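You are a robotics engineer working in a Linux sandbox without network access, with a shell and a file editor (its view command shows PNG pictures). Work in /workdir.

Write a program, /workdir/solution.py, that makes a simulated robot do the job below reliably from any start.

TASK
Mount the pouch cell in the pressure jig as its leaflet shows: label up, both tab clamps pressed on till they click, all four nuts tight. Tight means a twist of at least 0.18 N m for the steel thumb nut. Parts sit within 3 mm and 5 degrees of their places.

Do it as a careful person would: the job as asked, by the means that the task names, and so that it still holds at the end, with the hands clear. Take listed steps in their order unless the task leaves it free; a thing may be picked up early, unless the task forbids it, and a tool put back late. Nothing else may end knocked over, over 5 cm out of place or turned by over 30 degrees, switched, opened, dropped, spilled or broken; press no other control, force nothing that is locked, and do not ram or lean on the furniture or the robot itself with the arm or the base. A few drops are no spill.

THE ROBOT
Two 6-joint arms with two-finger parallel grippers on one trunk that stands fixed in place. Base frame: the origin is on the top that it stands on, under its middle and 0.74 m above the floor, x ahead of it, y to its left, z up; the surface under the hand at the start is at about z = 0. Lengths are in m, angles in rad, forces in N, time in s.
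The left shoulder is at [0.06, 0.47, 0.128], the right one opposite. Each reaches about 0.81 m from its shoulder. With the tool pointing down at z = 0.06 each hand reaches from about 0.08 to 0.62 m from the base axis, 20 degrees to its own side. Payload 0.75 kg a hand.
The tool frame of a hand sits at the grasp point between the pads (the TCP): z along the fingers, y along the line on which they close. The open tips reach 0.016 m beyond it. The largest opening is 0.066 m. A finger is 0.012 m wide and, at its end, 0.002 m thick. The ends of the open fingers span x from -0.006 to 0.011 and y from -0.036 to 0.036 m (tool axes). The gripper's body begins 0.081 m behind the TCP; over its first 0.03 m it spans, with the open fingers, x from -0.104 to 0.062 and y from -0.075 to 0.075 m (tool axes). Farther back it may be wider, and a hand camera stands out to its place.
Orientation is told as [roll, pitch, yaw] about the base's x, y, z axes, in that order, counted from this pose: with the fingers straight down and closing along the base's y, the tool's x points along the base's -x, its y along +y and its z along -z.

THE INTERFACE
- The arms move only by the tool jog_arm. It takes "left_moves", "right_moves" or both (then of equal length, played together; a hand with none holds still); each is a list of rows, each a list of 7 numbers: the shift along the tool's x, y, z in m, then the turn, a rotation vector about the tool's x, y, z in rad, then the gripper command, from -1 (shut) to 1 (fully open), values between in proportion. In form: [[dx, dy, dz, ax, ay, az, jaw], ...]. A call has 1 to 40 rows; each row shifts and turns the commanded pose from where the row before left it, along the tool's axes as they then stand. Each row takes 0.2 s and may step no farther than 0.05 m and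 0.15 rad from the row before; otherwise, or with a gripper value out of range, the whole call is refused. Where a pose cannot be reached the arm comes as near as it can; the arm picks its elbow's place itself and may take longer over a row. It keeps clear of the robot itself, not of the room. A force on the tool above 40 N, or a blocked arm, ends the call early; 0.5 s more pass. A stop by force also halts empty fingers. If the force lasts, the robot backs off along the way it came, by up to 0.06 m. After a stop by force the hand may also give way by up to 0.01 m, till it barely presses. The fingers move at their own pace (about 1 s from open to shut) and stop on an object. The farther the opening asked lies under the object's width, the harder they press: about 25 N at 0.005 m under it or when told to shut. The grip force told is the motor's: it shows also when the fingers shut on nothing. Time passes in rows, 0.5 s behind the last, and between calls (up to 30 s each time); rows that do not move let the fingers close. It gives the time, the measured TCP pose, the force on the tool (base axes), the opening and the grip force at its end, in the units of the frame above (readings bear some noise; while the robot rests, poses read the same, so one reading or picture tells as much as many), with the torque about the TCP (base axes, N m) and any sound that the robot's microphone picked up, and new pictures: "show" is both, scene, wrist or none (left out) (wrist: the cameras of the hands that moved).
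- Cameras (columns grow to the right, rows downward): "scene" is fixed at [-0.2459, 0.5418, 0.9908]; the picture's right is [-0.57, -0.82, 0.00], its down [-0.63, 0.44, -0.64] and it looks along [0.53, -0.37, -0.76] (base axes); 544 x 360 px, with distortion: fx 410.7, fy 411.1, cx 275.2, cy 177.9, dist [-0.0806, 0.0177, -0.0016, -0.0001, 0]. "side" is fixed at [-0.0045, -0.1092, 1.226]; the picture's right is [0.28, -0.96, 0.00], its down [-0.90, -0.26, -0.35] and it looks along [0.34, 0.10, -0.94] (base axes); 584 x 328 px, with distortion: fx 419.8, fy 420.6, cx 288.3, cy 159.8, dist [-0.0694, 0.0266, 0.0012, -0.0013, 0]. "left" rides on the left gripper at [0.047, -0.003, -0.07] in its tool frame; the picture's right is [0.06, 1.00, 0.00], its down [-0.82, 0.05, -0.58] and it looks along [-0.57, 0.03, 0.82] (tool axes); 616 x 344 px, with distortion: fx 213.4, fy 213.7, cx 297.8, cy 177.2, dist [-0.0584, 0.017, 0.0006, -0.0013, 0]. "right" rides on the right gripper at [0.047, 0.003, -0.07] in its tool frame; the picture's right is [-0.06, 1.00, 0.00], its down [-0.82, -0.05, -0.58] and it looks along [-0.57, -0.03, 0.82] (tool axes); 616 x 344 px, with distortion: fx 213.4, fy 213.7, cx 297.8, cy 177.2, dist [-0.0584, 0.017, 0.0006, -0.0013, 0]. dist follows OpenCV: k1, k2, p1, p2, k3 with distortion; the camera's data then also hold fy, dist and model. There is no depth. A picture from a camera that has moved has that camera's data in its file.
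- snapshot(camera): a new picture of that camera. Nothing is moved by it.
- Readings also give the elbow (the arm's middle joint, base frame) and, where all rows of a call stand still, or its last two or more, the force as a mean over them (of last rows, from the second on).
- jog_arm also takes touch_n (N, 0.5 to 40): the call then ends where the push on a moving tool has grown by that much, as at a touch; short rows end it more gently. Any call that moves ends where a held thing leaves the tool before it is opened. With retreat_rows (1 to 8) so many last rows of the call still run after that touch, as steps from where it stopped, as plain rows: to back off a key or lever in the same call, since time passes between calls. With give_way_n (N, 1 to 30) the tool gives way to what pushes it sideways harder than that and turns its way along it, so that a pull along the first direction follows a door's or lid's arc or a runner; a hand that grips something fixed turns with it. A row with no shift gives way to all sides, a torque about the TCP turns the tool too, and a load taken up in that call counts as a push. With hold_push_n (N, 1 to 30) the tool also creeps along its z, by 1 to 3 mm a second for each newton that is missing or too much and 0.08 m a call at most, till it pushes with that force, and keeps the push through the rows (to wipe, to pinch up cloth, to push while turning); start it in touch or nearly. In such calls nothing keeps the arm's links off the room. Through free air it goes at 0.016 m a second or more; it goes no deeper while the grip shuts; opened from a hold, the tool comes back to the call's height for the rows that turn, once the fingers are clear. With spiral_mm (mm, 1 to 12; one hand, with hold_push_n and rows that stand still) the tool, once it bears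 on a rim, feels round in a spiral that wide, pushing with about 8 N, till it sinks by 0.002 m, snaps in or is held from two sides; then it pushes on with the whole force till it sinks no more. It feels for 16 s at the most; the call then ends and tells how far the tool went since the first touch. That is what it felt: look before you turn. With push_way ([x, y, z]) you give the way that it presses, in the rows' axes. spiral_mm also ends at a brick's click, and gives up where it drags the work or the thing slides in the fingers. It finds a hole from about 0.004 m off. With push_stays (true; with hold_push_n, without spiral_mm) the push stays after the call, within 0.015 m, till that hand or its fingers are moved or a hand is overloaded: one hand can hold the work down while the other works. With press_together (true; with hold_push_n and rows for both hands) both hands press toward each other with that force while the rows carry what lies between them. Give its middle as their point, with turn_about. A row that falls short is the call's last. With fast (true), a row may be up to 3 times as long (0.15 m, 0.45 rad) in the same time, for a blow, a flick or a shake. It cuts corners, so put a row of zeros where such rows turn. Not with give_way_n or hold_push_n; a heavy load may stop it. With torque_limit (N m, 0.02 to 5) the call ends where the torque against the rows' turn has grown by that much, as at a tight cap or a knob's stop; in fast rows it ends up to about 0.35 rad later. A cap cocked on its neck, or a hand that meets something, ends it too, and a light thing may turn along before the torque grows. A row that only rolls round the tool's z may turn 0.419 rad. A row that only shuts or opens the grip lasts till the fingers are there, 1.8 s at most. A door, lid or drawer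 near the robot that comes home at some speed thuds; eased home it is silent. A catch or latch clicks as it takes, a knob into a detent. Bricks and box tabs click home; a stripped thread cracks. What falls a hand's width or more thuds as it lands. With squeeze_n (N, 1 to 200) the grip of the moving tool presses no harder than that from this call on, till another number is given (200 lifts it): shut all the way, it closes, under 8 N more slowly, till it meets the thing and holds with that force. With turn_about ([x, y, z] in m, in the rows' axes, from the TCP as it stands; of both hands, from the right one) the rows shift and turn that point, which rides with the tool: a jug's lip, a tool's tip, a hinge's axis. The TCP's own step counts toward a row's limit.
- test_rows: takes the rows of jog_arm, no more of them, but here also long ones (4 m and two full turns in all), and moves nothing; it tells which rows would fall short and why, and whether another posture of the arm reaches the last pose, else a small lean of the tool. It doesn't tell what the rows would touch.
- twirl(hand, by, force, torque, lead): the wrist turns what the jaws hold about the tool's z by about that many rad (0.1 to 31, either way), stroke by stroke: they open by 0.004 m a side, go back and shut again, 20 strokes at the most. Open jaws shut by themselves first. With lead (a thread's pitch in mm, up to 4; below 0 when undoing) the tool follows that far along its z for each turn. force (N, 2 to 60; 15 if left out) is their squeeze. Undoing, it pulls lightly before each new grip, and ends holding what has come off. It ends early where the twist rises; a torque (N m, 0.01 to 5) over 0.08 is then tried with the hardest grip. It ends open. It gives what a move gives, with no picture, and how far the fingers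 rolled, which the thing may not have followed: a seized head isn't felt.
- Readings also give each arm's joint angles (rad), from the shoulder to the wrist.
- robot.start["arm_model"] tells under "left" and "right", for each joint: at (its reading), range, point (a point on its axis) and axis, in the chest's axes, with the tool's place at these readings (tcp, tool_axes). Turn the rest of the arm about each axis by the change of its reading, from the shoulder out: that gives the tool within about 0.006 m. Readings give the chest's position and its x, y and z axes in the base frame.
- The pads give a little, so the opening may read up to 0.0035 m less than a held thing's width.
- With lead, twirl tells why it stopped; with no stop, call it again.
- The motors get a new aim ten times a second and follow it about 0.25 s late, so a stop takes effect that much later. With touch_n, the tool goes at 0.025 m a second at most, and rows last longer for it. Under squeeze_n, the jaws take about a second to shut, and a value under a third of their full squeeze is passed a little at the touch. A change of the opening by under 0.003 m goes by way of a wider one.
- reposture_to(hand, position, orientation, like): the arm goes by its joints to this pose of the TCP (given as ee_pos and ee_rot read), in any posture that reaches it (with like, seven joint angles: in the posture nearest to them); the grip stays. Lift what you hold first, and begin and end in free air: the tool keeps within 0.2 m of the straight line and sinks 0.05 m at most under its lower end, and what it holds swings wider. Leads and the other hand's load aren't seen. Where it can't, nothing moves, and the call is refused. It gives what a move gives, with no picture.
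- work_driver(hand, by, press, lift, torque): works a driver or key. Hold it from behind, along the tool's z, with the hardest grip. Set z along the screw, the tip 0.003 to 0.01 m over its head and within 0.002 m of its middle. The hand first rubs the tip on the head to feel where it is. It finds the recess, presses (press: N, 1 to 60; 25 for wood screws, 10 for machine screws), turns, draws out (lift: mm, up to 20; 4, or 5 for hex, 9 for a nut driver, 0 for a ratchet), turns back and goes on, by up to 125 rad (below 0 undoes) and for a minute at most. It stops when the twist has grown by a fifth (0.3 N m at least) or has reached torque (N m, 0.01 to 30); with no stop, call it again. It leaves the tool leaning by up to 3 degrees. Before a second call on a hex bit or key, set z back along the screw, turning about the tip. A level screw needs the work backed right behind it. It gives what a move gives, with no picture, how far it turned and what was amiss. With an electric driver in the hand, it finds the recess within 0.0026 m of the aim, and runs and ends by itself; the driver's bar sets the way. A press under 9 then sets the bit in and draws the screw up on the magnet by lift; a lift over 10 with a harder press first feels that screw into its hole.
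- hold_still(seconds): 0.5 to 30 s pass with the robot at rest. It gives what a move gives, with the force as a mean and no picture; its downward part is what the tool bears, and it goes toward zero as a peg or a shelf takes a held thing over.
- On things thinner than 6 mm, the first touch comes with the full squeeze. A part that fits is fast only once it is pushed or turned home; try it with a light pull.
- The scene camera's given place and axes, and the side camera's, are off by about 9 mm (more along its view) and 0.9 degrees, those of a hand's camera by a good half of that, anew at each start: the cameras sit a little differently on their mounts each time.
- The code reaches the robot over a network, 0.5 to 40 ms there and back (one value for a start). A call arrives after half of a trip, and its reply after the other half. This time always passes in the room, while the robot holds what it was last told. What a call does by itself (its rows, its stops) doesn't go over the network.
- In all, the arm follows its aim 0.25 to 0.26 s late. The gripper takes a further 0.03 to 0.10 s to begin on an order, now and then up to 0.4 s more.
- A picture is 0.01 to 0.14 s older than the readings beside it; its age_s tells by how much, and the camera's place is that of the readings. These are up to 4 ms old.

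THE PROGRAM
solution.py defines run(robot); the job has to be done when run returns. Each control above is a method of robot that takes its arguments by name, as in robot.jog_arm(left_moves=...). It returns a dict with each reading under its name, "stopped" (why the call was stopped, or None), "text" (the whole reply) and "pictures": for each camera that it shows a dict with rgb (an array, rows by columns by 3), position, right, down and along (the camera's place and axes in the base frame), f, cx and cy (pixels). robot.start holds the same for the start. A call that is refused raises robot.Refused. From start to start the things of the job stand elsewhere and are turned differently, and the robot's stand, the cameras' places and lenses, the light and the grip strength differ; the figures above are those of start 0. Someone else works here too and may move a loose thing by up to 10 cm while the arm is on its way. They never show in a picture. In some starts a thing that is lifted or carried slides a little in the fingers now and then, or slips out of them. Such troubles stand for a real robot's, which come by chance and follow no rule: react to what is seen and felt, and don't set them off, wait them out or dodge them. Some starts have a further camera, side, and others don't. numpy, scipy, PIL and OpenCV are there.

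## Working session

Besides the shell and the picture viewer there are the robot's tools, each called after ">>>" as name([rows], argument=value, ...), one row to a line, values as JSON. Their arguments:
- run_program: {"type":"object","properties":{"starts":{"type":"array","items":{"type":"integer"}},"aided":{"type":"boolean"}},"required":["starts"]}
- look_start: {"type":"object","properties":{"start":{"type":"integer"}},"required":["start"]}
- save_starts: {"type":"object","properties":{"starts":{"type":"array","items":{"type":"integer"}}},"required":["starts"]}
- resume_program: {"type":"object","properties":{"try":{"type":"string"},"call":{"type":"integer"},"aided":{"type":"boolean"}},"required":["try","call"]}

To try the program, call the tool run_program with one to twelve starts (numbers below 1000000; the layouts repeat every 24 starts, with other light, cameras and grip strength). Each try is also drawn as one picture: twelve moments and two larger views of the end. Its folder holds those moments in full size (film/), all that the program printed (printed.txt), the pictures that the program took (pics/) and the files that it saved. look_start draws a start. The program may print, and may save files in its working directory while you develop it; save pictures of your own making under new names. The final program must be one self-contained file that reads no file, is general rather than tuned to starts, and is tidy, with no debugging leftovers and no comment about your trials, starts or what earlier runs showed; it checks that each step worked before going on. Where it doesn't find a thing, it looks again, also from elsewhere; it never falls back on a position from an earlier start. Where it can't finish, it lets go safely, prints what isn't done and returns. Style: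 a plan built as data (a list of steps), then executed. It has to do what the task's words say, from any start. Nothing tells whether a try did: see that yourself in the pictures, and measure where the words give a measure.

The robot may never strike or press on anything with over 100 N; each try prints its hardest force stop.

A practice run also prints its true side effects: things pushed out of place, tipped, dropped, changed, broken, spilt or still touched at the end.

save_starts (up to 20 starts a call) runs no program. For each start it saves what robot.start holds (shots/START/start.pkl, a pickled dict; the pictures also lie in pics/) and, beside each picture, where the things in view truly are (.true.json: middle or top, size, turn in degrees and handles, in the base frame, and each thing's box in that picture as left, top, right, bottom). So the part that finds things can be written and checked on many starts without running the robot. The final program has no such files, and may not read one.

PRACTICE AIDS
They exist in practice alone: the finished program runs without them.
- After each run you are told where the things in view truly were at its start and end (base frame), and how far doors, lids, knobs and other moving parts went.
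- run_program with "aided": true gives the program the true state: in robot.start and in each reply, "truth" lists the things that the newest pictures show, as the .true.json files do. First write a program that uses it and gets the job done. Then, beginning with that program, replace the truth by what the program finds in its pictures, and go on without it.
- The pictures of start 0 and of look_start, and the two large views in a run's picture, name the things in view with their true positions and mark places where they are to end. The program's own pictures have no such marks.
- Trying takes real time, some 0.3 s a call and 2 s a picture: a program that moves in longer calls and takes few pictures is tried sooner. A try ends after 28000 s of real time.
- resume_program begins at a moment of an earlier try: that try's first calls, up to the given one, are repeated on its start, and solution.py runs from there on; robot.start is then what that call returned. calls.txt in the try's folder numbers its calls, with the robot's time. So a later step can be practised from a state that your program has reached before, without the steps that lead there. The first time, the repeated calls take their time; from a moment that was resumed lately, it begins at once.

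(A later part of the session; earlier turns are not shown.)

>>> run_program(starts=[0], aided=true)

```text
start 0: the program ran to its end; ended at 69 s after 62 calls; force stops 0; side effects: none; picture: runs/003_start0/film.png
truly, at the start (base frame, m): jig base middle [0.307, 0.212, 0.056], turned 14.0 degrees; silicone pad middle [0.108, 0.233, 0.004], turned -144.0 degrees; silicone pad middle [0.156, 0.364, 0.004], turned -3.0 degrees; pouch cell middle [0.4, 0.422, 0.011], turned -37.0 degrees; pressure plate middle [0.475, 0.28, 0.02], turned -90.0 degrees; black top plate middle [0.475, 0.12, 0.021], turned -90.0 degrees; blue spring middle [0.336, 0.089, 0.021], turned -14.0 degrees; blue spring middle [0.174, 0.188, 0.015], turned -28.0 degrees; blue spring middle [0.274, 0.09, 0.021], turned -112.0 degrees; blue spring middle [0.419, -0.055, 0.021], turned -92.0 degrees; black tab clamp middle [0.535, 0.018, 0.016], turned 38.0 degrees; red tab clamp middle [0.299, 0.422, 0.016], turned -95.0 degrees; steel thumb nut middle [0.071, 0.107, 0.007], turned 79.0 degrees; steel thumb nut middle [0.134, 0.13, 0.007], turned 98.0 degrees; steel thumb nut middle [0.117, -0.058, 0.007], turned 43.0 degrees; steel thumb nut middle [0.505, -0.058, 0.013], turned 144.0 degrees
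truly, at the end (base frame, m): jig base middle [0.307, 0.212, 0.056], turned 14.0 degrees; silicone pad middle [0.108, 0.233, 0.004], turned -144.0 degrees; silicone pad middle [0.156, 0.364, 0.004], turned -3.0 degrees; pouch cell middle [0.4, 0.422, 0.011], turned -37.0 degrees; pressure plate middle [0.475, 0.28, 0.02], turned -90.0 degrees; black top plate middle [0.475, 0.12, 0.021], turned -90.0 degrees; blue spring middle [0.336, 0.089, 0.021], turned -14.0 degrees; blue spring middle [0.174, 0.188, 0.015], turned -28.0 degrees; blue spring middle [0.274, 0.09, 0.021], turned -112.0 degrees; blue spring middle [0.419, -0.055, 0.021], turned -92.0 degrees; black tab clamp middle [0.535, 0.018, 0.016], turned 38.0 degrees; red tab clamp middle [0.299, 0.422, 0.016], turned -95.0 degrees; steel thumb nut middle [0.071, 0.107, 0.007], turned 79.0 degrees; steel thumb nut middle [0.134, 0.13, 0.007], turned 98.0 degrees; steel thumb nut middle [0.117, -0.058, 0.007], turned 43.0 degrees; steel thumb nut middle [0.505, -0.058, 0.013], turned 144.0 degrees
'left hand would fall short': 'row 1 (row 1: joint 6 at its end (1 is at the shoulder); short by 0.002 m and 0.716 rad; another posture of the arm reaches the last pose)', 'truth': [{'name': 'jig base', 'centre': [0.307, 0.212, 0.056], 'size': [0.13, 0.135, 0.099], 'yaw': 14.0, 'tilt': 0, 'foot_top_z': [0.006, 0.105]}, {'name': 'silicone pad', 'centre': [0.108, 0.233, 0.004], 'size': [0.05, 0.06, 0.008], 'yaw': -144.0, 'tilt': 0, 'foot_top_z': [0.0, 0.008]}, {'name': 'silicone pad', 'centre': [0.156, 0.364, 0.004], 'size': [0.05, 0.06, 0.008], 'yaw': -3.0, 'tilt': 0, 'foot_top_z': [0.0, 0.008]}, {'name': 'pouch cell', 'centre': [0.4, 0.422, 0.011], 'size': [0.05, 0.096, 0.01], 'yaw': -37.0, 'tilt': 0, 'foot_top_z':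 [0.006, 0.016]}, {'name': 'pressure plate', 'centre': [0.475, 0.28, 0.02], 'size': [0.124, 0.084, 0.027], 'yaw': -90.0, 'tilt': 0, 'foot_top_z': [0.006, 0.033]}, {'name': 'black top plate', 'centre': [0.475, 0.12, 0.021], 'size': [0.124, 0.084, 0.03], 'yaw': -90.0, 'tilt': 0, 'foot_top_z': [0.006, 0.036]}, {'name': 'blue spring', 'centre': [0.336, 0.089, 0.021], 'size': [0.016, 0.016, 0.03], 'yaw': -14.0, 'tilt': 0, 'foot_top_z': [0.006, 0.036]}, {'name': 'blue spring', 'centre': [0.174, 0.188, 0.015], 'size': [0.016, 0.016, 0.03], 'yaw': -28.0, 'tilt': 0, 'foot_top_z': [0.0, 0.03]}, {'name': 'blue spring', 'centre': [0.274, 0.09, 0.021], 'size': [0.016, 0.016, 0.03], 'yaw': -112.0, 'tilt': 0, 'foot_top_z': [0.006, 0.036]}, {'name': 'blue spring', 'centre': [0.419, -0.055, 0.021], 'size': [0.016, 0.016, 0.03], 'yaw': -92.0, 'tilt': 0, 'foot_top_z': [0.006, 0.036]}, {'name': 'black tab clamp', 'centre': [0.535, 0.018, 0.016], 'size': [0.019, 0.027, 0.027], 'yaw': 38.0, 'tilt': 25, 'foot_top_z': [-0.002, 0.034]}, {'name': 'red tab clamp', 'centre': [0.299, 0.422, 0.016], 'size': [0.019, 0.027, 0.027], 'yaw': -95.0, 'tilt': 25, 'foot_top_z': [-0.002, 0.034]}, {'name': 'steel thumb nut', 'centre': [0.071, 0.107, 0.007], 'size': [0.028, 0.028, 0.014], 'yaw': 79.0, 'tilt': 0, 'foot_top_z': [0.0, 0.014]}, {'name': 'steel thumb nut', 'centre': [0.134, 0.13, 0.007], 'size': [0.028, 0.028, 0.014], 'yaw': 98.0, 'tilt': 0, 'foot_top_z': [0.0, 0.014]}, {'name': 'steel thumb nut', 'centre': [0.117, -0.058, 0.007], 'size': [0.028, 0.028, 0.014], 'yaw': 43.0, 'tilt': 0, 'foot_top_z': [0.0, 0.014]}, {'name': 'steel thumb nut', 'centre': [0.505, -0.058, 0.013], 'size': [0.028, 0.028, 0.014], 'yaw': 144.0, 'tilt': 0, 'foot_top_z': [0.006, 0.02]}], 'pictures': {}}
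```

>>> look_start(start=9)

```text
t: 0.0
left_ee_pos: [0.2908, 0.2014, 0.3018]
left_ee_rot: [0.01, 0.009, -0.003]
left_ft_force: [0.0, -0.5, 0.3]
left_torque: [-0.03, -0.03, -0.02]
left_opening: 0.066
left_gripper_force: 0.2
left_joint angles: [0.86, 0.023, 0.0, 1.295, 0.0, 1.838, 0.857]
left_elbow: [0.103, 0.4229, 0.4257]
right_ee_pos: [0.3969, -0.4709, 0.2963]
right_ee_rot: [-0.002, 0.012, 0.0]
right_ft_force: [-0.4, 0.0, -0.5]
right_torque: [0.0, -0.01, -0.02]
right_opening: 0.066
right_gripper_force: 0.0
right_joint angles: [-0.002, -0.044, 0.0, 1.393, -0.002, 1.805, -0.003]
right_elbow: [0.1081, -0.4699, 0.4295]
chest position: [-0.0001, 0.0001, 0.1279]
chest axes: [[1.0, 0.0, 0.0], [0.0, 1.0, 0.0], [0.0, 0.0, 1.0]]
pictures: runs/004_start9/pics/000_scene.png, runs/004_start9/pics/000_right.png, runs/004_start9/pics/000_left.png, runs/004_start9/pics/000_side.png
```

```bash
cd /workdir; ls runs/003_start0 runs/003_start0/*/; cut -c1-330 runs/003_start0/printed.txt; head -5 runs/003_start0/calls.txt
```

```text
runs/003_start0:
calls.txt
film
film.png
pics
printed.txt
solution.py

runs/003_start0/film/:
00_0s.png
01_5s.png
02_11s.png
03_16s.png
04_21s.png
05_26s.png
06_32s.png
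07_37s.png
08_42s.png
09_63s.png
10_69s.png
11_69s.png

runs/003_start0/pics/:
000_left.json
000_left.png
000_right.json
000_right.png
000_scene.json
000_scene.png
000_side.json
000_side.png
059_left.json
059_left.png
064_left.json
064_left.png
065_left.json
065_left.png
066_left.json
066_left.png
067_left.json
067_left.png
068_left.json
068_left.png
/workdir/runs/003_start0 ['.link', 'solution.py', 'printed.txt', 'pics'] 2
start 0.0 [0.3586, 0.3442, 0.3082] [0.007, 0.012, -0.002] [0.7, 0.0, -0.5] [0.04, 0.04, 0.04] 0.066 0.0 None 910.5
zero 0.8 [0.3585, 0.344, 0.3082] [0.006, 0.012, -0.002] [-0.7, 1.0, -1.4] [0.12, 0.01, 0.02] 0.066 0.1 None 911.2
zero 1.5 [0.3585, 0.344, 0.3082] [0.006, 0.012, -0.002] [-1.4, -0.1, -1.3] [0.12, -0.02, 0.04] 0.066 0.1 None 911.8
zero 2.3 [0.3586, 0.344, 0.3083] [0.006, 0.012, -0.002] [-0.6, 0.5, -0.9] [0.1, 0.05, 0.02] 0.066 0.0 None 912.4
t: 2.3
left_ee_pos: [0.3586, 0.344, 0.3083]
left_ee_rot: [0.006, 0.012, -0.002]
left_ft_force: [-0.6, 0.5, -0.9]
left_mean force: [-1.54, 0.1, -1.08]
left_torque: [0.1, 0.05, 0.02]
left_opening: 0.066
left_gripper_force: 0.0
left_joint angles: [0.4, -0.075, 0.0, 1.389, 0.0, 1.843, 0.398]
left_elbow: [0.0939, 0.458, 0.4318]
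right_ee_pos: [0.3972, -0.4709, 0.3025]
right_ee_rot: [0.0, 0.014, 0.0]
right_ft_force: [5.2, -0.1, 4.2]
right_mean force: [4.84, -0.67, 4.56]
right_torque: [0.05, 0.3, 0.06]
right_opening: 0.0661
right_gripper_force: 0.1
right_joint angles: [-0.002, -0.035, 0.0, 1.363, 0.0, 1.829, -0.003]
right_elbow: [0.1089, -0.4656, 0.4285]
left joints allow a turn about the tool's z of: [3.316, -2.618]
chest position: [0.0, -0.0001, 0.128]
chest axes: [[1.0, 0.0, 0.0], [0.0, 1.0, 0.0], [0.0, 0.0, 1.0]]
dict_keys(['stopped', 'text', 't', 'left_ee_pos', 'left_ee_rot', 'left_ft_force', 'left_mean force', 'left_torque', 'left_opening', 'left_gripper_force', 'left_joint angles', 'left_elbow', 'right_ee_pos', 'right_ee_rot', 'right_ft_force', 'right_mean force', 'right_torque', 'right_opening', 'right_gripper_force', 'right_joint an
x+1 3.0 [0.3585, 0.344, 0.3083] [0.006, 0.012, -0.002] [2.6, -2.1, 1.8] [0.08, 0.03, 0.02] 0.066 0.0 None 913.0
x+1 3.8 [0.3582, 0.3442, 0.3071] [0.007, 0.016, -0.002] [7.5, -3.4, 6.3] [0.22, 0.23, 0.02] 0.066 0.0 None 913.7
x+1 4.5 [0.3581, 0.3442, 0.3071] [0.007, 0.016, -0.002] [6.9, -2.1, 4.5] [0.08, 0.02, -0.02] 0.066 0.0 None 914.3
x+1 5.3 [0.3577, 0.3443, 0.3062] [0.007, 0.018, -0.002] [9.6, -4.1, 7.0] [0.15, 0.11, 0.03] 0.066 0.0 None 915.0
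x+1 6.0 [0.3576, 0.3444, 0.3061] [0.007, 0.018, -0.002] [9.8, -3.7, 7.3] [0.14, 0.07, -0.02] 0.066 0.2 None 915.8
x+1 6.8 [0.3569, 0.3437, 0.3061] [0.007, 0.018, 0.0] [10.5, -3.3, 5.2] [0.12, 0.08, 0.02] 0.066 0.1 None 916.4
x+1 7.5 [0.356, 0.3434, 0.3073] [0.007, 0.016, 0.0] [10.3, -3.4, 5.1] [0.02, -0.18, 0.0] 0.066 0.1 None 917.1
x+1 8.3 [0.354, 0.3434, 0.3073] [0.007, 0.016, 0.0] [9.6, -3.6, 5.6] [0.03, -0.13, -0.02] 0.066 0.0 None 917.7
x-1 9.0 [0.3537, 0.3435, 0.3069] [0.007, 0.018, 0.0] [8.7, -3.4, 4.1] [-0.03, -0.06, -0.02] 0.066 0.1 None 918.4
x-1 9.8 [0.3537, 0.3435, 0.307] [0.007, 0.018, 0.0] [1.1, -0.7, -3.1] [-0.01, -0.31, 0.02] 0.066 0.1 None 919.1
x-1 10.5 [0.3538, 0.3443, 0.307] [0.007, 0.018, -0.002] [-0.5, -0.7, -1.5] [0.05, -0.1, 0.01] 0.066 0.0 None 919.8
x-1 11.3 [0.3538, 0.3443, 0.3071] [0.007, 0.018, 0.0] [-1.6, -1.5, -3.0] [0.06, -0.07, 0.06] 0.066 0.0 None 920.8
x-1 12.0 [0.3541, 0.3448, 0.3072] [0.007, 0.018, -0.002] [-1.4, -0.5, -1.2] [0.09, 0.13, 0.0] 0.066 0.1 None 921.7
x-1 12.8 [0.3547, 0.3448, 0.3076] [0.005, 0.014, -0.002] [-7.3, 2.5, -5.8] [0.1, 0.07, 0.0] 0.066 0.0 None 922.5
x-1 13.5 [0.3553, 0.3455, 0.3076] [0.007, 0.015, 0.0] [-7.8, 2.9, -6.2] [0.12, 0.12, 0.0] 0.066 0.2 None 923.3
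x-1 14.3 [0.357, 0.3449, 0.3081] [0.005, 0.012, 0.0] [-8.1, 3.5, -7.8] [0.04, -0.11, 0.05] 0.066 0.0 None 924.1
y+1 15.0 [0.3573, 0.3452, 0.3082] [0.005, 0.012, -0.002] [-6.1, 1.5, -5.2] [0.02, 0.01, 0.02] 0.066 0.0 None 924.6
y+1 15.8 [0.3577, 0.3464, 0.3081] [0.005, 0.012, 0.0] [-2.9, 0.6, -1.6] [0.04, 0.01, 0.02] 0.066 0.1 None 925.2
y+1 16.5 [0.3579, 0.3469, 0.3081] [0.005, 0.012, 0.0] [-2.7, -0.5, -2.4] [0.09, -0.01, 0.04] 0.066 0.1 None 926.3
y+1 17.3 [0.3583, 0.3477, 0.3084] [0.005, 0.012, 0.0] [1.9, -1.1, 1.3] [0.03, 0.01, 0.01] 0.066 0.0 None 927.1
y+1 18.0 [0.3586, 0.3483, 0.3082] [0.005, 0.012, 0.0] [2.0, -0.8, 1.4] [0.05, 0.0, 0.01] 0.066 0.0 None 927.7
y+1 18.8 [0.3587, 0.3488, 0.3081] [0.005, 0.012, 0.0] [5.1, -2.2, 4.2] [0.08, 0.02, 0.05] 0.066 0.1 None 928.1
y+1 19.5 [0.3589, 0.3498, 0.3082] [0.005, 0.012, -0.002] [5.6, -2.6, 4.3] [0.09, 0.03, -0.02] 0.066 0.1 None 929.0
y+1 20.3 [0.3594, 0.3511, 0.3078] [0.005, 0.012, -0.002] [5.8, -2.3, 4.1] [0.08, 0.03, 0.04] 0.066 0.1 None 929.8
y-1 21.0 [0.3595, 0.3513, 0.3078] [0.005, 0.012, 0.0] [1.2, -1.5, 2.4] [0.12, 0.07, -0.01] 0.066 0.0 None 930.6
y-1 21.8 [0.3595, 0.3513, 0.3077] [0.005, 0.012, -0.002] [3.6, -1.3, 2.6] [0.04, 0.06, -0.01] 0.066 0.1 None 931.6
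y-1 22.5 [0.3592, 0.3506, 0.3078] [0.005, 0.012, 0.0] [-1.9, 1.1, -3.5] [-0.04, -0.19, -0.01] 0.066 0.0 None 932.3
y-1 23.3 [0.3592, 0.3506, 0.3078] [0.005, 0.012, 0.0] [-2.1, 1.6, -3.0] [-0.06, -0.2, 0.02] 0.066 0.1 None 933.0
y-1 24.0 [0.3589, 0.3496, 0.3091] [0.003, 0.012, 0.0] [-7.4, 2.8, -7.7] [-0.13, -0.32, -0.02] 0.066 0.1 None 933.6
y-1 24.8 [0.3579, 0.3476, 0.3092] [0.003, 0.012, 0.0] [-7.5, 4.3, -5.4] [-0.03, -0.11, -0.02] 0.066 0.1 None 934.2
y-1 25.5 [0.3575, 0.3467, 0.3093] [0.003, 0.012, 0.0] [-4.8, 2.1, -4.6] [0.02, -0.08, 0.01] 0.066 0.1 None 934.7
y-1 26.3 [0.3578, 0.3465, 0.309] [0.005, 0.012, 0.0] [-5.2, 2.4, -3.4] [0.08, 0.16, 0.02] 0.066 0.2 None 935.2
z+1 27.0 [0.3579, 0.3465, 0.3091] [0.003, 0.012, 0.0] [-4.1, 3.1, -2.3] [0.08, 0.15, -0.02] 0.066 0.0 None 936.2
z+1 27.8 [0.3585, 0.3461, 0.3092] [0.003, 0.01, 0.0] [-2.2, 2.1, 0.0] [0.11, 0.25, 0.01] 0.066 0.0 None 936.9
z+1 28.5 [0.3591, 0.3457, 0.3089] [0.002, 0.007, 0.0] [1.8, -0.1, 5.6] [0.12, 0.3, 0.01] 0.066 0.0 None 937.6
z+1 29.3 [0.3593, 0.3447, 0.3074] [0.002, 0.007, 0.0] [2.5, -0.3, 5.5] [0.16, 0.27, -0.02] 0.066 0.0 None 938.2
z+1 30.0 [0.3593, 0.3448, 0.3054] [0.002, 0.009, 0.0] [3.0, -0.7, 5.0] [0.17, 0.24, 0.01] 0.066 0.1 None 938.9
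z+1 30.8 [0.3592, 0.3447, 0.3037] [0.004, 0.011, 0.0] [4.7, -2.3, 5.8] [0.14, 0.25, 0.0] 0.066 0.0 None 939.6
z+1 31.5 [0.3592, 0.3451, 0.3023] [0.005, 0.012, -0.002] [5.8, -2.6, 5.5] [0.12, 0.24, -0.02] 0.066 0.0 None 940.3
z+1 32.3 [0.3589, 0.3444, 0.3007] [0.005, 0.014, 0.0] [6.0, -1.1, 6.3] [0.17, 0.25, -0.02] 0.066 0.1 None 941.1
z-1 33.0 [0.3589, 0.3444, 0.3006] [0.005, 0.016, 0.0] [7.0, -2.7, 5.9] [0.15, 0.28, 0.0] 0.066 0.0 None 941.7
z-1 33.8 [0.3588, 0.3444, 0.3006] [0.005, 0.016, 0.0] [-0.2, 1.1, -2.8] [-0.1, -0.3, -0.01] 0.066 0.2 None 942.5
z-1 34.5 [0.3588, 0.3444, 0.3007] [0.005, 0.016, -0.002] [-0.6, 0.6, -2.7] [-0.08, -0.33, 0.01] 0.066 0.1 None 943.2
z-1 35.3 [0.3584, 0.3447, 0.3017] [0.005, 0.016, -0.002] [-5.3, 2.2, -7.2] [-0.07, -0.25, 0.0] 0.066 0.0 None 943.9
z-1 36.0 [0.3583, 0.3446, 0.3033] [0.005, 0.016, -0.002] [-5.4, 2.0, -6.7] [-0.09, -0.31, -0.01] 0.066 0.0 None 944.6
z-1 36.8 [0.358, 0.3447, 0.3046] [0.005, 0.016, -0.002] [-5.2, 2.1, -7.3] [-0.06, -0.28, 0.0] 0.066 0.1 None 945.3
z-1 37.5 [0.3582, 0.3446, 0.3069] [0.003, 0.01, -0.002] [-6.8, 3.1, -8.2] [-0.1, -0.28, 0.01] 0.066 0.0 None 946.2
z-1 38.3 [0.358, 0.3446, 0.307] [0.003, 0.012, -0.002] [-4.7, 1.8, -4.9] [-0.09, -0.3, -0.01] 0.066 0.1 None 946.9
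big 39.8 [0.3071, 0.2208, 0.1619] [0.002, 0.003, -0.003] [1.5, -0.1, 3.1] [0.16, 0.18, 0.01] 0.066 0.1 None 949.1
t: 39.8
left_ee_pos: [0.3071, 0.2208, 0.1619]
left_ee_rot: [0.002, 0.003, -0.003]
left_ft_force: [1.5, -0.1, 3.1]
left_torque: [0.16, 0.18, 0.01]
left_opening: 0.066
left_gripper_force: 0.1
left_joint angles: [0.789, -0.002, 0.0, 1.794, 0.002, 1.353, 0.785]
left_elbow: [0.101, 0.4299, 0.4294]
right_ee_pos: [0.397, -0.4704, 0.3022]
right_ee_rot: [-0.002, 0.012, 0.002]
right_ft_force: [0.8, -0.8, 0.0]
right_torque: [0.03, 0.02, 0.01]
right_opening: 0.0661
right_gripper_force: 0.1
right_joint angles: [0.0, -0.038, 0.0, 1.367, -0.002, 1.826, -0.002]
right_elbow: [0.1064, -0.4672, 0.4309]
left joints allow a turn about the tool's z of: [3.84, -2.269]
chest position: [0.0, -0.0001, 0.128]
chest axes: [[1.0, 0.0, 0.0], [0.0, 1.0, 0.0], [0.0, 0.0, 1.0]]
still 42.4 [0.3071, 0.2209, 0.1605] [0.003, 0.003, -0.002] [0.0, -0.8, 3.9] [0.14, 0.21, -0.01] 0.066 0.1 None 951.1
still 62.9 [0.3068, 0.2213, 0.1583] [0.007, 0.007, -0.003] [-0.5, 0.5, 0.8] [0.05, 0.09, -0.01] 0.066 0.1 None 966.5
taken dict_keys(['stopped', 'text', 'taken', 'truth', 'pictures']) 967.2503817081451
jaw 64.5 [0.3066, 0.2214, 0.158] [0.009, 0.009, -0.003] [-4.2, 4.3, -1.9] [-0.27, -0.11, 0.02] 0.0501 0.1 None 968.8
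jaw 65.9 [0.3066, 0.2212, 0.1579] [0.009, 0.007, -0.002] [0.3, -0.6, 1.9] [0.15, 0.27, 0.0] 0.0331 0.0 None 970.2
jaw 67.2 [0.3069, 0.2213, 0.1578] [0.009, 0.007, -0.002] [1.1, -0.8, 1.5] [0.14, 0.29, 0.01] 0.0161 0.0 None 971.5
jaw 68.6 [0.3066, 0.2213, 0.1575] [0.01, 0.008, -0.002] [-4.2, 4.3, -2.6] [-0.22, -0.15, -0.03] 0.0 19.8 None 973.1
{'stopped': None, 'text': 'left hand would fall short: row 1 (row 1: the arm is stretched; short by 0.151 m and 0.0 rad; no clear posture reaches the last pose from here)', 'left hand would fall short': 'row 1 (row 1: the arm is stretched; short by 0.151 m and 0.0 rad; no clear posture reaches the last pose from here)', 'truth':
{'stopped': None, 'text': 'every row is in reach', 'every row is in reach': '', 'truth': [{'name': 'jig base', 'centre': [0.307, 0.212, 0.056], 'size': [0.13, 0.135, 0.099], 'yaw': 14.0, 'tilt': 0, 'foot_top_z': [0.006, 0.105]}, {'name': 'silicone pad', 'centre': [0.108, 0.233, 0.004], 'size': [0.05, 0.06, 0.008], 'yaw': -144.0,
{'stopped': None, 'text': 'left hand would fall short: row 1 (row 1: joint 6 at its end (1 is at the shoulder); short by 0.002 m and 0.716 rad; another posture of the arm reaches the last pose)', 'left hand would fall short': 'row 1 (row 1: joint 6 at its end (1 is at the shoulder); short by 0.002 m and 0.716 rad; another postur
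1 0.8 s jog_arm
2 1.5 s jog_arm
3 2.3 s jog_arm
4 3.0 s jog_arm
5 3.8 s jog_arm
```

```bash
cd /workdir; mkdir -p dev; cat > dev/lib0.py <<'E'
import numpy as np, pickle, time, os
from scipy.spatial.transform import Rotation as Rot
R0=np.diag([-1.,1,-1])
def rv(v): return Rot.from_rotvec(v).as_matrix()
def Rz(a): return rv([0,0,a])
def Ry(a): return rv([0,a,0])
def pose(r,h):
    return np.array(r[h+'_ee_pos']), Rot.from_euler('xyz',r[h+'_ee_rot']).as_matrix()@R0
def down(yaw,tilt=0):
    return Rz(yaw)@Ry(-tilt)@R0
LOG=[]
class Arm:
    def __init__(s,robot,h):
        s.robot,s.h=robot,h; s.r=robot.start
        s.p,s.R=pose(s.r,h); s.jaw=1
    def rows(s,targets,step=0.04,turn=0.14):
        rows=[]
        for p,R in targets:
            p=np.array(p,float)
            w=Rot.from_matrix(s.R.T@R).as_rotvec()
            n=int(max(1,np.ceil(np.linalg.norm(p-s.p)/step),np.ceil(np.linalg.norm(w)/turn)))
            d=(p-s.p)/n
            for i in range(n):
                rows.append([*map(float,s.R.T@d),*map(float,w/n),s.jaw]); s.R=s.R@rv(w/n)
            s.p=p
        return rows
    def jog(s,rows,tag='',**k):
        show=k.pop('show',None)
        for i in range(0,len(rows),40):
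            kk=dict(k)
            if show and i+40>=len(rows): kk['show']=show
            s.r=s.robot.jog_arm(**{s.h+'_moves':rows[i:i+40]},**kk)
        s.log(tag); return s.r
    def log(s,tag):
        r=s.r;h=s.h
        LOG.append(dict(tag=tag,h=h,r=r,cp=s.p.copy(),cR=s.R.copy()))
        print(tag,r['t'],r[h+'_ee_pos'],'err',np.round((np.array(r[h+'_ee_pos'])-s.p)*1000,1),r[h+'_ee_rot'],r[h+'_ft_force'],r[h+'_opening'],r[h+'_gripper_force'],r['stopped'],round(time.time()%10000,1),flush=True)
    def go(s,*targets,tag='',still=0,**k):
        return s.jog(s.rows(targets)+[[0,0,0,0,0,0,s.jaw]]*still,tag,**k)
def save(): pickle.dump(LOG,open('log.pkl','wb'))
E
cat dev/lib0.py - > solution.py <<'E'
def run(robot):
    A=Arm(robot,'left'); A.log('start')
    T={}
    for t in robot.start['truth']: T.setdefault(t['name'],[]).append(t)
    sh=np.array([0.06,0.47])
    def az(p): return np.arctan2(p[1]-sh[1],p[0]-sh[0])
    first=abs(T['jig base'][0]['yaw']-14)<1
    if first:
        for p in ([0.50,0.38,0.17],[0.50,0.20,0.17],[0.55,0.20,0.26],[0.55,0.38,0.26]):
            A.go((p,down(0,0.55)),tag='leaf',still=2,show='wrist')
    c=np.array(T['jig base'][0]['centre'])
    a0=az(c)
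    for da in (0,0.8,1.6,2.4,-0.8,-1.6,-2.4):
        a=a0+da; u=np.array([np.cos(a),np.sin(a),0])
        for off,z,t in ((0.0,0.135,0.0),(0.05,0.14,-0.15)):
            A.go((c*[1,1,0]+u*off+[0,0,z],down(a,t)),tag='jig',still=2,show='wrist')
    for name in ('pouch cell','red tab clamp','pressure plate','black top plate','silicone pad','blue spring','steel thumb nut'):
        t=min(T[name],key=lambda t:abs(np.linalg.norm(np.array(t['centre'][:2])-sh)-0.37))
        c=np.array(t['centre'])*[1,1,0]; a0=az(c)
        A.go((A.p*[1,1,0]+[0,0,0.15],A.R),(c+[0,0,0.15],down(a0)))
        z=0.075 if 'plate' in name else 0.055
        for da in ((0,1.5,2.8,-1.5) if 'clamp' in name else (0,0.9)):
            a=a0+da; u=np.array([np.cos(a),np.sin(a),0])
            A.go((c+u*0.015+[0,0,z],down(a)),tag=name,still=2,show='wrist')
            if 'plate' not in name: A.go((c-u*0.025+[0,0,z],down(a,0.3)),tag=name,still=2,show='wrist')
    save()
E
```

```text
(no output)
```

>>> run_program(starts=[0,9,17,23], aided=true)

```text
start 0: the program ran to its end; ended at 75 s after 53 calls; force stops 3, the hardest at 56 N; side effects: none; picture: runs/005_start0/film.png
truly, at the start (base frame, m): jig base middle [0.307, 0.212, 0.056], turned 14.0 degrees; silicone pad middle [0.108, 0.233, 0.004], turned -144.0 degrees; silicone pad middle [0.156, 0.364, 0.004], turned -3.0 degrees; pouch cell middle [0.4, 0.422, 0.011], turned -37.0 degrees; pressure plate middle [0.475, 0.28, 0.02], turned -90.0 degrees; black top plate middle [0.475, 0.12, 0.021], turned -90.0 degrees; blue spring middle [0.336, 0.089, 0.021], turned -14.0 degrees; blue spring middle [0.174, 0.188, 0.015], turned -28.0 degrees; blue spring middle [0.274, 0.09, 0.021], turned -112.0 degrees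; blue spring middle [0.419, -0.055, 0.021], turned -92.0 degrees; black tab clamp middle [0.535, 0.018, 0.016], turned 38.0 degrees; red tab clamp middle [0.299, 0.422, 0.016], turned -95.0 degrees; steel thumb nut middle [0.071, 0.107, 0.007], turned 79.0 degrees; steel thumb nut middle [0.134, 0.13, 0.007], turned 98.0 degrees; steel thumb nut middle [0.117, -0.058, 0.007], turned 43.0 degrees; steel thumb nut middle [0.505, -0.058, 0.013], turned 144.0 degrees
truly, at the end (base frame, m): jig base middle [0.307, 0.212, 0.056], turned 14.0 degrees; silicone pad middle [0.108, 0.233, 0.004], turned -144.0 degrees; silicone pad middle [0.156, 0.364, 0.004], turned -3.0 degrees; pouch cell middle [0.4, 0.422, 0.011], turned -37.0 degrees; pressure plate middle [0.475, 0.28, 0.02], turned -90.0 degrees; black top plate middle [0.474, 0.119, 0.021], turned -84.0 degrees; blue spring middle [0.336, 0.089, 0.021], turned -14.0 degrees; blue spring middle [0.174, 0.188, 0.015], turned -28.0 degrees; blue spring middle [0.274, 0.09, 0.021], turned -112.0 degrees; blue spring middle [0.419, -0.055, 0.021], turned -91.0 degrees; black tab clamp middle [0.535, 0.018, 0.016], turned 38.0 degrees; red tab clamp middle [0.299, 0.422, 0.016], turned -95.0 degrees; steel thumb nut middle [0.071, 0.107, 0.007], turned 79.0 degrees; steel thumb nut middle [0.134, 0.13, 0.007], turned 98.0 degrees; steel thumb nut middle [0.117, -0.058, 0.007], turned 43.0 degrees; steel thumb nut middle [0.505, -0.058, 0.013], turned 145.0 degrees
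.9 -42.2] [0.043, -0.092, 2.196] [5.8, -7.7, 1.6] 0.066 0.1 None 4132.1
 60.5 [0.4145, 0.0381, 0.1059] err [ 306.5 -194.9  -44.1] [0.047, -0.098, 2.152] [-6.3, 8.3, 0.2] 0.066 0.0 None 4133.0
silicone pad 62.3 [0.3972, 0.0515, 0.0247] err [ 286.2 -166.8  -30.3] [0.044, -0.08, 2.157] [5.8, -7.3, 15.1] 0.0656 0.1 None 4135.3
silicone pad 63.4 [0.4028, 0.0433, 0.0254] err [ 299.8 -214.2  -29.6] [0.04, -0.191, 2.176] [15.0, -18.0, 4.0] 0.0662 0.0 stopped in row 3 (left hand): the force on the tool passed its limit at 40 N (the readings are from after the stop); the commanded pose is now the measured one 4137.8
silicone pad 64.1 [0.4027, 0.0433, 0.0254] err [ 281.3 -182.9  -29.6] [0.04, -0.189, 2.176] [14.0, -17.2, 3.5] 0.0662 0.1 None 4139.3
silicone pad 65.0 [0.406, 0.0391, 0.0294] err [ 320.3 -205.2  -25.6] [0.045, -0.22, 2.164] [-9.0, 11.0, 0.4] 0.0662 0.1 None 4140.8
 65.9 [0.4016, 0.0448, 0.0422] err [ 227.6 -143.2 -107.8] [0.049, -0.25, 2.162] [2.8, -4.0, -5.1] 0.0663 0.1 None 4141.6
blue spring 67.4 [0.3946, 0.0528, 0.0266] err [ 215.  -121.3  -28.4] [0.027, -0.122, 2.157] [-11.2, 13.5, -0.4] 0.0663 0.0 stopped in row 5 (left hand): the force on the tool passed its limit at 47 N (the readings are from after the stop); the commanded pose is now the measured one 4143.9
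blue spring 68.4 [0.4044, 0.0393, 0.0256] err [ 239.8 -171.9  -29.4] [0.026, -0.235, 2.161] [-7.1, 8.4, 1.8] 0.0663 0.0 None 4145.1
blue spring 69.2 [0.4044, 0.0393, 0.0256] err [ 216.  -144.5  -29.4] [0.026, -0.235, 2.159] [-6.9, 8.8, 1.4] 0.0663 0.0 None 4147.4
blue spring 70.0 [0.4044, 0.0393, 0.0256] err [ 254.4 -155.8  -29.4] [0.026, -0.235, 2.159] [-6.2, 8.1, 2.1] 0.0663 0.1 None 4149.3
 70.7 [0.4013, 0.0433, 0.0304] err [ 330.3  -63.7 -119.6] [0.028, -0.257, 2.156] [9.3, -12.5, -3.4] 0.0663 0.1 None 4150.6
steel thumb nut 72.1 [0.3967, 0.0488, 0.0259] err [325.2 -43.2 -29.1] [0.009, -0.131, 2.149] [-10.3, 13.5, -1.1] 0.0663 0.1 stopped in row 4 (left hand): the force on the tool passed its limit at 56 N (the readings are from after the stop); the commanded pose is now the measured one 4152.7
steel thumb nut 73.1 [0.4042, 0.0364, 0.0255] err [334.  -95.6 -29.5] [0.012, -0.225, 2.147] [-5.7, 8.0, 1.1] 0.0663 0.1 None 4153.7
steel thumb nut 73.9 [0.4042, 0.0365, 0.0256] err [321.2 -61.5 -29.4] [0.011, -0.225, 2.155] [-4.6, 6.8, 0.7] 0.0663 0.0 None 4154.5
steel thumb nut 74.7 [0.4042, 0.0365, 0.0256] err [353.2 -85.4 -29.4] [0.011, -0.225, 2.155] [-4.8, 6.0, 0.1] 0.0663 0.0 None 4155.3

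start 9: the program ran to its end; ended at 63 s after 49 calls; force stops 8, the hardest at 58 N; side effects: pj board is still touched; picture: runs/005_start9/film.png
truly, at the start (base frame, m): jig base middle [0.298, 0.21, 0.056], turned -90.0 degrees; silicone pad middle [0.19, 0.428, 0.008], turned -172.0 degrees; silicone pad middle [0.309, 0.441, 0.01], turned 99.0 degrees; pouch cell middle [0.176, 0.211, 0.005], turned 4.0 degrees; pressure plate middle [0.491, 0.345, 0.02], turned 88.0 degrees; black top plate middle [0.475, 0.12, 0.021], turned -90.0 degrees; blue spring middle [0.563, 0.175, 0.007], turned 92.0 degrees; blue spring middle [0.163, 0.11, 0.015], turned -40.0 degrees; blue spring middle [0.537, -0.058, 0.021], turned -92.0 degrees; blue spring middle [0.408, -0.095, 0.007], turned 0.0 degrees; black tab clamp middle [0.208, -0.028, 0.013], turned -66.0 degrees; red tab clamp middle [0.387, 0.383, 0.016], turned -68.0 degrees; steel thumb nut middle [0.526, 0.02, 0.013], turned -123.0 degrees; steel thumb nut middle [0.272, -0.072, 0.013], turned -47.0 degrees; steel thumb nut middle [0.191, 0.316, 0.007], turned -174.0 degrees; steel thumb nut middle [0.411, -0.005, 0.013], turned 83.0 degrees
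truly, at the end (base frame, m): jig base middle [0.298, 0.21, 0.056], turned -90.0 degrees; silicone pad middle [0.19, 0.428, 0.008], turned -172.0 degrees; silicone pad middle [0.309, 0.441, 0.01], turned 99.0 degrees; pouch cell middle [0.176, 0.211, 0.005], turned 4.0 degrees; pressure plate middle [0.499, 0.342, 0.02], turned 89.0 degrees; black top plate middle [0.475, 0.12, 0.021], turned -90.0 degrees; blue spring middle [0.563, 0.175, 0.007], turned 92.0 degrees; blue spring middle [0.163, 0.11, 0.015], turned -40.0 degrees; blue spring middle [0.537, -0.058, 0.021], turned -92.0 degrees; blue spring middle [0.408, -0.095, 0.007], turned 0.0 degrees; black tab clamp middle [0.208, -0.028, 0.013], turned -66.0 degrees; red tab clamp middle [0.377, 0.409, 0.016], turned -152.0 degrees; steel thumb nut middle [0.526, 0.02, 0.013], turned -124.0 degrees; steel thumb nut middle [0.272, -0.072, 0.013], turned -48.0 degrees; steel thumb nut middle [0.191, 0.316, 0.007], turned -174.0 degrees; steel thumb nut middle [0.411, -0.005, 0.013], turned 83.0 degrees
measured one 4136.6
silicone pad 52.0 [0.3731, 0.3402, 0.0257] err [  53.5 -111.4  -29.3] [0.183, -1.033, 2.576] [5.3, -1.9, 0.2] 0.0661 0.1 None 4138.6
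silicone pad 53.1 [0.3822, 0.3374, 0.0355] err [ 90.9 -85.9 -19.5] [0.213, -1.127, 2.538] [10.3, -3.7, 0.7] 0.0661 0.1 stopped in row 3 (left hand): the force on the tool passed its limit at 40 N (the readings are from after the stop); the commanded pose is now the measured one 4141.4
 53.8 [0.3849, 0.3363, 0.0378] err [ 221.9  226.3 -112.2] [0.211, -1.119, 2.539] [-9.2, 3.4, -0.4] 0.0661 0.0 None 4142.8
blue spring 55.1 [0.3286, 0.3578, 0.0255] err [161.5 262.2 -29.5] [0.189, -1.077, 2.559] [-8.8, 3.1, 2.6] 0.0661 0.1 stopped in row 5 (left hand): the force on the tool passed its limit at 40 N (the readings are from after the stop); the commanded pose is now the measured one 4144.8
blue spring 56.1 [0.3323, 0.3578, 0.0321] err [176.2 223.8 -22.9] [0.241, -1.164, 2.501] [6.1, -1.4, 4.3] 0.0661 0.0 stopped in row 3 (left hand): the force on the tool passed its limit at 46 N (the readings are from after the stop); the commanded pose is now the measured one 4146.5
blue spring 56.9 [0.3318, 0.357, 0.031] err [154.9 252.7 -24. ] [0.229, -1.155, 2.517] [9.0, -4.5, 0.2] 0.0661 0.1 None 4148.3
blue spring 57.9 [0.3348, 0.3572, 0.0402] err [194.9 237.6 -14.8] [0.314, -1.241, 2.431] [7.5, -1.6, 2.9] 0.0661 0.3 stopped in row 3 (left hand): the force on the tool passed its limit at 46 N (the readings are from after the stop); the commanded pose is now the measured one 4150.6
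 58.6 [0.3487, 0.3511, 0.0529] err [157.7  35.1 -97.1] [0.304, -1.224, 2.44] [-10.5, 4.2, 2.9] 0.0661 0.0 None 4151.5
steel thumb nut 60.1 [0.268, 0.3844, 0.037] err [ 67.3  79.8 -18. ] [0.283, -1.209, 2.465] [15.7, -6.7, 4.1] 0.0661 0.1 None 4153.5
steel thumb nut 61.1 [0.2709, 0.3838, 0.0444] err [ 96.1  48.8 -10.6] [0.372, -1.279, 2.372] [5.1, -1.4, 5.0] 0.0661 0.0 stopped in row 3 (left hand): the force on the tool passed its limit at 58 N (the readings are from after the stop); the commanded pose is now the measured one 4155.7
steel thumb nut 61.8 [0.2699, 0.3833, 0.0431] err [ 63.9  66.8 -11.9] [0.339, -1.268, 2.412] [7.2, -3.9, -0.7] 0.0661 0.2 None 4157.4
steel thumb nut 62.8 [0.2733, 0.3825, 0.0509] err [107.3  67.4  -4.1] [0.452, -1.342, 2.293] [4.1, -0.8, 4.4] 0.0661 0.0 stopped in row 3 (left hand): the force on the tool passed its limit at 47 N (the readings are from after the stop); the commanded pose is now the measured one 4159.6

start 17: the program ran to its end; ended at 65 s after 49 calls; force stops 2, the hardest at 61 N; side effects: none; picture: runs/005_start17/film.png
truly, at the start (base frame, m): jig base middle [0.285, 0.234, 0.056], turned -79.0 degrees; silicone pad middle [0.19, 0.37, 0.008], turned -20.0 degrees; silicone pad middle [0.227, 0.463, 0.01], turned 114.0 degrees; pouch cell middle [0.379, 0.395, 0.011], turned -90.0 degrees; pressure plate middle [0.475, 0.28, 0.02], turned -90.0 degrees; black top plate middle [0.452, 0.119, 0.021], turned -148.0 degrees; blue spring middle [0.332, 0.342, 0.021], turned 165.0 degrees; blue spring middle [0.36, -0.095, 0.007], turned -180.0 degrees; blue spring middle [0.434, -0.047, 0.021], turned -149.0 degrees; blue spring middle [0.191, 0.062, 0.015], turned -65.0 degrees;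 black tab clamp middle [0.324, -0.093, 0.01], turned -77.0 degrees; red tab clamp middle [0.285, 0.346, 0.016], turned 43.0 degrees; steel thumb nut middle [0.312, 0.105, 0.013], turned 32.0 degrees; steel thumb nut middle [0.323, 0.052, 0.013], turned 46.0 degrees; steel thumb nut middle [0.408, 0.004, 0.013], turned -16.0 degrees; steel thumb nut middle [0.201, 0.118, 0.008], turned -102.0 degrees
truly, at the end (base frame, m): jig base middle [0.285, 0.234, 0.056], turned -79.0 degrees; silicone pad middle [0.19, 0.37, 0.008], turned -20.0 degrees; silicone pad middle [0.227, 0.463, 0.01], turned 114.0 degrees; pouch cell middle [0.379, 0.395, 0.011], turned -90.0 degrees; pressure plate middle [0.475, 0.28, 0.02], turned -90.0 degrees; black top plate middle [0.464, 0.102, 0.021], turned -152.0 degrees; blue spring middle [0.332, 0.342, 0.021], turned 165.0 degrees; blue spring middle [0.36, -0.095, 0.007], turned 180.0 degrees; blue spring middle [0.434, -0.047, 0.021], turned -149.0 degrees; blue spring middle [0.191, 0.062, 0.015], turned -65.0 degrees; black tab clamp middle [0.324, -0.093, 0.01], turned -77.0 degrees; red tab clamp middle [0.285, 0.346, 0.016], turned 43.0 degrees; steel thumb nut middle [0.312, 0.105, 0.013], turned 32.0 degrees; steel thumb nut middle [0.323, 0.052, 0.013], turned 46.0 degrees; steel thumb nut middle [0.408, 0.004, 0.013], turned -16.0 degrees; steel thumb nut middle [0.201, 0.118, 0.008], turned -102.0 degrees
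.1065, 0.0564] err [-41.   -2.5 -18.6] [0.127, -0.152, 2.103] [7.9, -7.4, 14.2] 0.0656 0.0 None 4123.4
black top plate 51.0 [0.4224, 0.1032, 0.0555] err [-44.4 -18.3 -19.5] [0.096, -0.157, 2.281] [12.7, -11.2, 11.9] 0.0658 0.1 None 4125.9
 52.1 [0.4329, 0.1035, 0.119] err [ 205.9 -359.5  -31. ] [0.099, -0.192, 2.283] [-16.5, 16.0, -3.9] 0.066 0.1 None 4127.1
silicone pad 53.6 [0.4107, 0.1203, 0.0337] err [ 168.7 -342.1  -21.3] [0.096, -0.168, 2.295] [11.2, -9.6, 10.3] 0.0659 0.1 None 4129.1
silicone pad 54.7 [0.4274, 0.1065, 0.0355] err [ 225.4 -357.5  -19.5] [0.108, -0.384, 2.266] [-14.6, 16.2, 15.0] 0.066 0.0 None 4131.5
silicone pad 55.4 [0.4275, 0.1066, 0.0354] err [ 190.7 -367.7  -19.6] [0.108, -0.384, 2.266] [-10.7, 11.3, 15.7] 0.0659 0.0 None 4133.2
silicone pad 56.3 [0.432, 0.1047, 0.0357] err [ 221.3 -339.4  -19.3] [0.103, -0.389, 2.262] [-5.5, 7.3, 16.9] 0.0659 0.1 None 4135.2
 57.1 [0.4306, 0.1058, 0.0355] err [ 239.6   43.8 -114.5] [0.106, -0.399, 2.256] [-2.4, 4.8, 7.8] 0.066 0.1 None 4136.7
blue spring 58.3 [0.4265, 0.1089, 0.0378] err [230.9  61.2 -17.2] [0.089, -0.297, 2.259] [-14.4, 13.7, -0.1] 0.066 0.0 stopped in row 3 (left hand): the force on the tool passed its limit at 47 N (the readings are from after the stop); the commanded pose is now the measured one 4139.3
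blue spring 59.0 [0.4331, 0.1039, 0.0336] err [249.7  18.1 -21.4] [0.093, -0.383, 2.262] [-8.7, 7.6, -0.4] 0.066 0.0 None 4140.5
blue spring 59.8 [0.4331, 0.1031, 0.0353] err [228.1  46.4 -19.7] [0.087, -0.365, 2.269] [10.5, -10.1, 4.3] 0.0659 0.0 None 4142.0
blue spring 60.5 [0.4349, 0.102, 0.0378] err [267.3  31.2 -17.2] [0.087, -0.363, 2.267] [-2.4, 3.4, 1.2] 0.066 0.1 None 4143.1
 61.2 [0.4317, 0.1048, 0.0395] err [ 230.7  -13.2 -110.5] [0.091, -0.386, 2.265] [-4.7, 4.5, -2.2] 0.066 0.0 None 4143.5
steel thumb nut 62.4 [0.4266, 0.1088, 0.0449] err [220.    4.7 -10.1] [0.063, -0.273, 2.269] [-11.5, 10.5, 0.3] 0.066 0.0 stopped in row 3 (left hand): the force on the tool passed its limit at 61 N (the readings are from after the stop); the commanded pose is now the measured one 4145.5
steel thumb nut 63.4 [0.4375, 0.0994, 0.045] err [245.8 -41.8 -10. ] [0.068, -0.34, 2.264] [-4.5, 5.6, 1.6] 0.066 0.1 None 4147.0
steel thumb nut 64.1 [0.4353, 0.1012, 0.0342] err [219.9 -12.5 -20.8] [0.068, -0.359, 2.269] [12.9, -12.5, -0.2] 0.066 0.0 None 4148.1
steel thumb nut 64.8 [0.4358, 0.1009, 0.0411] err [258.8 -24.2 -13.9] [0.066, -0.353, 2.269] [-6.4, 6.3, 0.4] 0.066 0.1 None 4149.4

start 23: the program ran to its end; ended at 73 s after 49 calls; force stops 4, the hardest at 58 N; side effects: shirt pile is still touched; picture: runs/005_start23/film.png
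truly, at the start (base frame, m): jig base middle [0.297, 0.21, 0.056], turned -90.0 degrees; silicone pad middle [0.402, 0.407, 0.01], turned 77.0 degrees; silicone pad middle [0.207, 0.438, 0.01], turned -160.0 degrees; pouch cell middle [0.288, 0.444, 0.011], turned -177.0 degrees; pressure plate middle [0.475, 0.28, 0.02], turned -90.0 degrees; black top plate middle [0.322, -0.032, 0.021], turned -177.0 degrees; blue spring middle [0.109, -0.064, 0.015], turned 174.0 degrees; blue spring middle [0.227, 0.309, 0.021], turned 93.0 degrees; blue spring middle [0.344, 0.116, 0.021], turned -1.0 degrees; blue spring middle [0.168, 0.147, 0.015], turned -13.0 degrees; black tab clamp middle [0.329, 0.068, 0.016], turned 99.0 degrees; red tab clamp middle [0.568, 0.179, 0.01], turned -9.0 degrees; steel thumb nut middle [0.171, 0.248, 0.007], turned 74.0 degrees; steel thumb nut middle [0.425, 0.008, 0.013], turned -88.0 degrees; steel thumb nut middle [0.352, 0.307, 0.013], turned -45.0 degrees; steel thumb nut middle [0.216, 0.102, 0.013], turned -39.0 degrees
truly, at the end (base frame, m): jig base middle [0.298, 0.21, 0.056], turned -90.0 degrees; silicone pad middle [0.402, 0.407, 0.01], turned 77.0 degrees; silicone pad middle [0.207, 0.438, 0.01], turned -160.0 degrees; pouch cell middle [0.289, 0.443, 0.011], turned -177.0 degrees; pressure plate middle [0.475, 0.28, 0.02], turned -90.0 degrees; black top plate middle [0.322, -0.032, 0.021], turned -177.0 degrees; blue spring middle [0.109, -0.064, 0.015], turned 174.0 degrees; blue spring middle [0.227, 0.309, 0.021], turned 93.0 degrees; blue spring middle [0.344, 0.116, 0.021], turned -1.0 degrees; blue spring middle [0.168, 0.147, 0.015], turned -13.0 degrees; black tab clamp middle [0.33, 0.068, 0.016],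 turned 99.0 degrees; red tab clamp middle [0.568, 0.179, 0.01], turned -9.0 degrees; steel thumb nut middle [0.171, 0.248, 0.007], turned 74.0 degrees; steel thumb nut middle [0.425, 0.008, 0.013], turned -88.0 degrees; steel thumb nut middle [0.352, 0.307, 0.013], turned -45.0 degrees; steel thumb nut middle [0.216, 0.102, 0.013], turned -39.0 degrees
.9 [0.5701, 0.4746, 0.0357] err [233.4 509.4 -39.3] [0.372, -0.007, -2.927] [6.3, 1.6, 1.8] 0.0659 0.0 None 4121.1
 54.0 [0.5608, 0.5038, 0.0911] err [158.8  96.8 -58.9] [0.38, -0.03, -2.925] [2.0, 0.9, -5.7] 0.0659 0.1 None 4121.9
silicone pad 55.6 [0.5577, 0.4701, 0.0268] err [140.9  65.8 -28.2] [0.387, 0.005, -2.911] [2.5, 2.4, 13.8] 0.0651 0.2 None 4123.1
silicone pad 56.7 [0.5691, 0.4727, 0.0286] err [191.7  61.2 -26.4] [0.394, -0.12, -2.953] [15.2, 2.7, 3.0] 0.0653 0.2 stopped in row 3 (left hand): the force on the tool passed its limit at 40 N (the readings are from after the stop); the commanded pose is now the measured one 4124.3
silicone pad 57.5 [0.5691, 0.4727, 0.0286] err [155.8  55.8 -26.4] [0.394, -0.12, -2.953] [14.8, 2.0, 2.1] 0.0654 0.0 None 4125.4
silicone pad 58.2 [0.5691, 0.4727, 0.0286] err [185.9  82.1 -26.4] [0.394, -0.119, -2.953] [14.2, 2.3, 2.5] 0.0654 0.0 None 4126.6
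 59.3 [0.5503, 0.4941, 0.0766] err [382.3 347.1 -73.4] [0.403, -0.129, -2.957] [12.7, 2.7, -3.7] 0.066 0.1 None 4127.2
blue spring 61.0 [0.5395, 0.4724, 0.0341] err [366.7 339.6 -20.9] [0.405, -0.075, -2.901] [-3.8, -2.0, 1.0] 0.0653 0.1 stopped in row 5 (left hand): the force on the tool passed its limit at 45 N (the readings are from after the stop); the commanded pose is now the measured one 4129.4
blue spring 61.9 [0.55, 0.477, 0.0342] err [389.9 306.3 -20.8] [0.415, -0.157, -2.948] [-13.9, -2.3, 0.8] 0.0658 0.0 None 4130.6
blue spring 62.6 [0.5509, 0.478, 0.0338] err [368.8 336.1 -21.2] [0.415, -0.152, -2.943] [2.9, -0.1, 3.1] 0.0658 0.1 None 4131.4
blue spring 63.4 [0.5533, 0.4801, 0.0317] err [408.8 324.6 -23.3] [0.428, -0.194, -2.967] [-12.0, -3.1, 0.1] 0.0658 0.1 None 4132.2
 65.9 [0.449, 0.5126, 0.0949] err [233.  410.6 -55.1] [0.246, 0.349, 2.649] [10.1, 3.1, -2.7] 0.0658 0.2 None 4133.2
steel thumb nut 67.4 [0.464, 0.4804, 0.0209] err [242.1 392.2 -34.1] [0.208, 0.4, 2.606] [3.2, 0.0, 15.6] 0.0657 0.0 None 4135.0
steel thumb nut 69.0 [0.4827, 0.4781, 0.0247] err [276.5 353.1 -30.3] [0.216, 0.069, 2.592] [-15.0, 3.2, 9.1] 0.0664 0.3 None 4138.8
steel thumb nut 71.3 [0.4697, 0.4742, 0.0282] err [239.2 376.2 -26.8] [0.438, 0.131, -2.805] [16.4, 3.2, 12.9] 0.0637 0.1 None 4142.5
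steel thumb nut 72.5 [0.4754, 0.479, 0.03] err [283.5 370.3 -25. ] [0.44, -0.124, -2.792] [7.1, 2.1, 3.8] 0.0652 0.0 stopped in row 4 (left hand): the force on the tool passed its limit at 40 N (the readings are from after the stop); the commanded pose is now the measured one 4144.2
```

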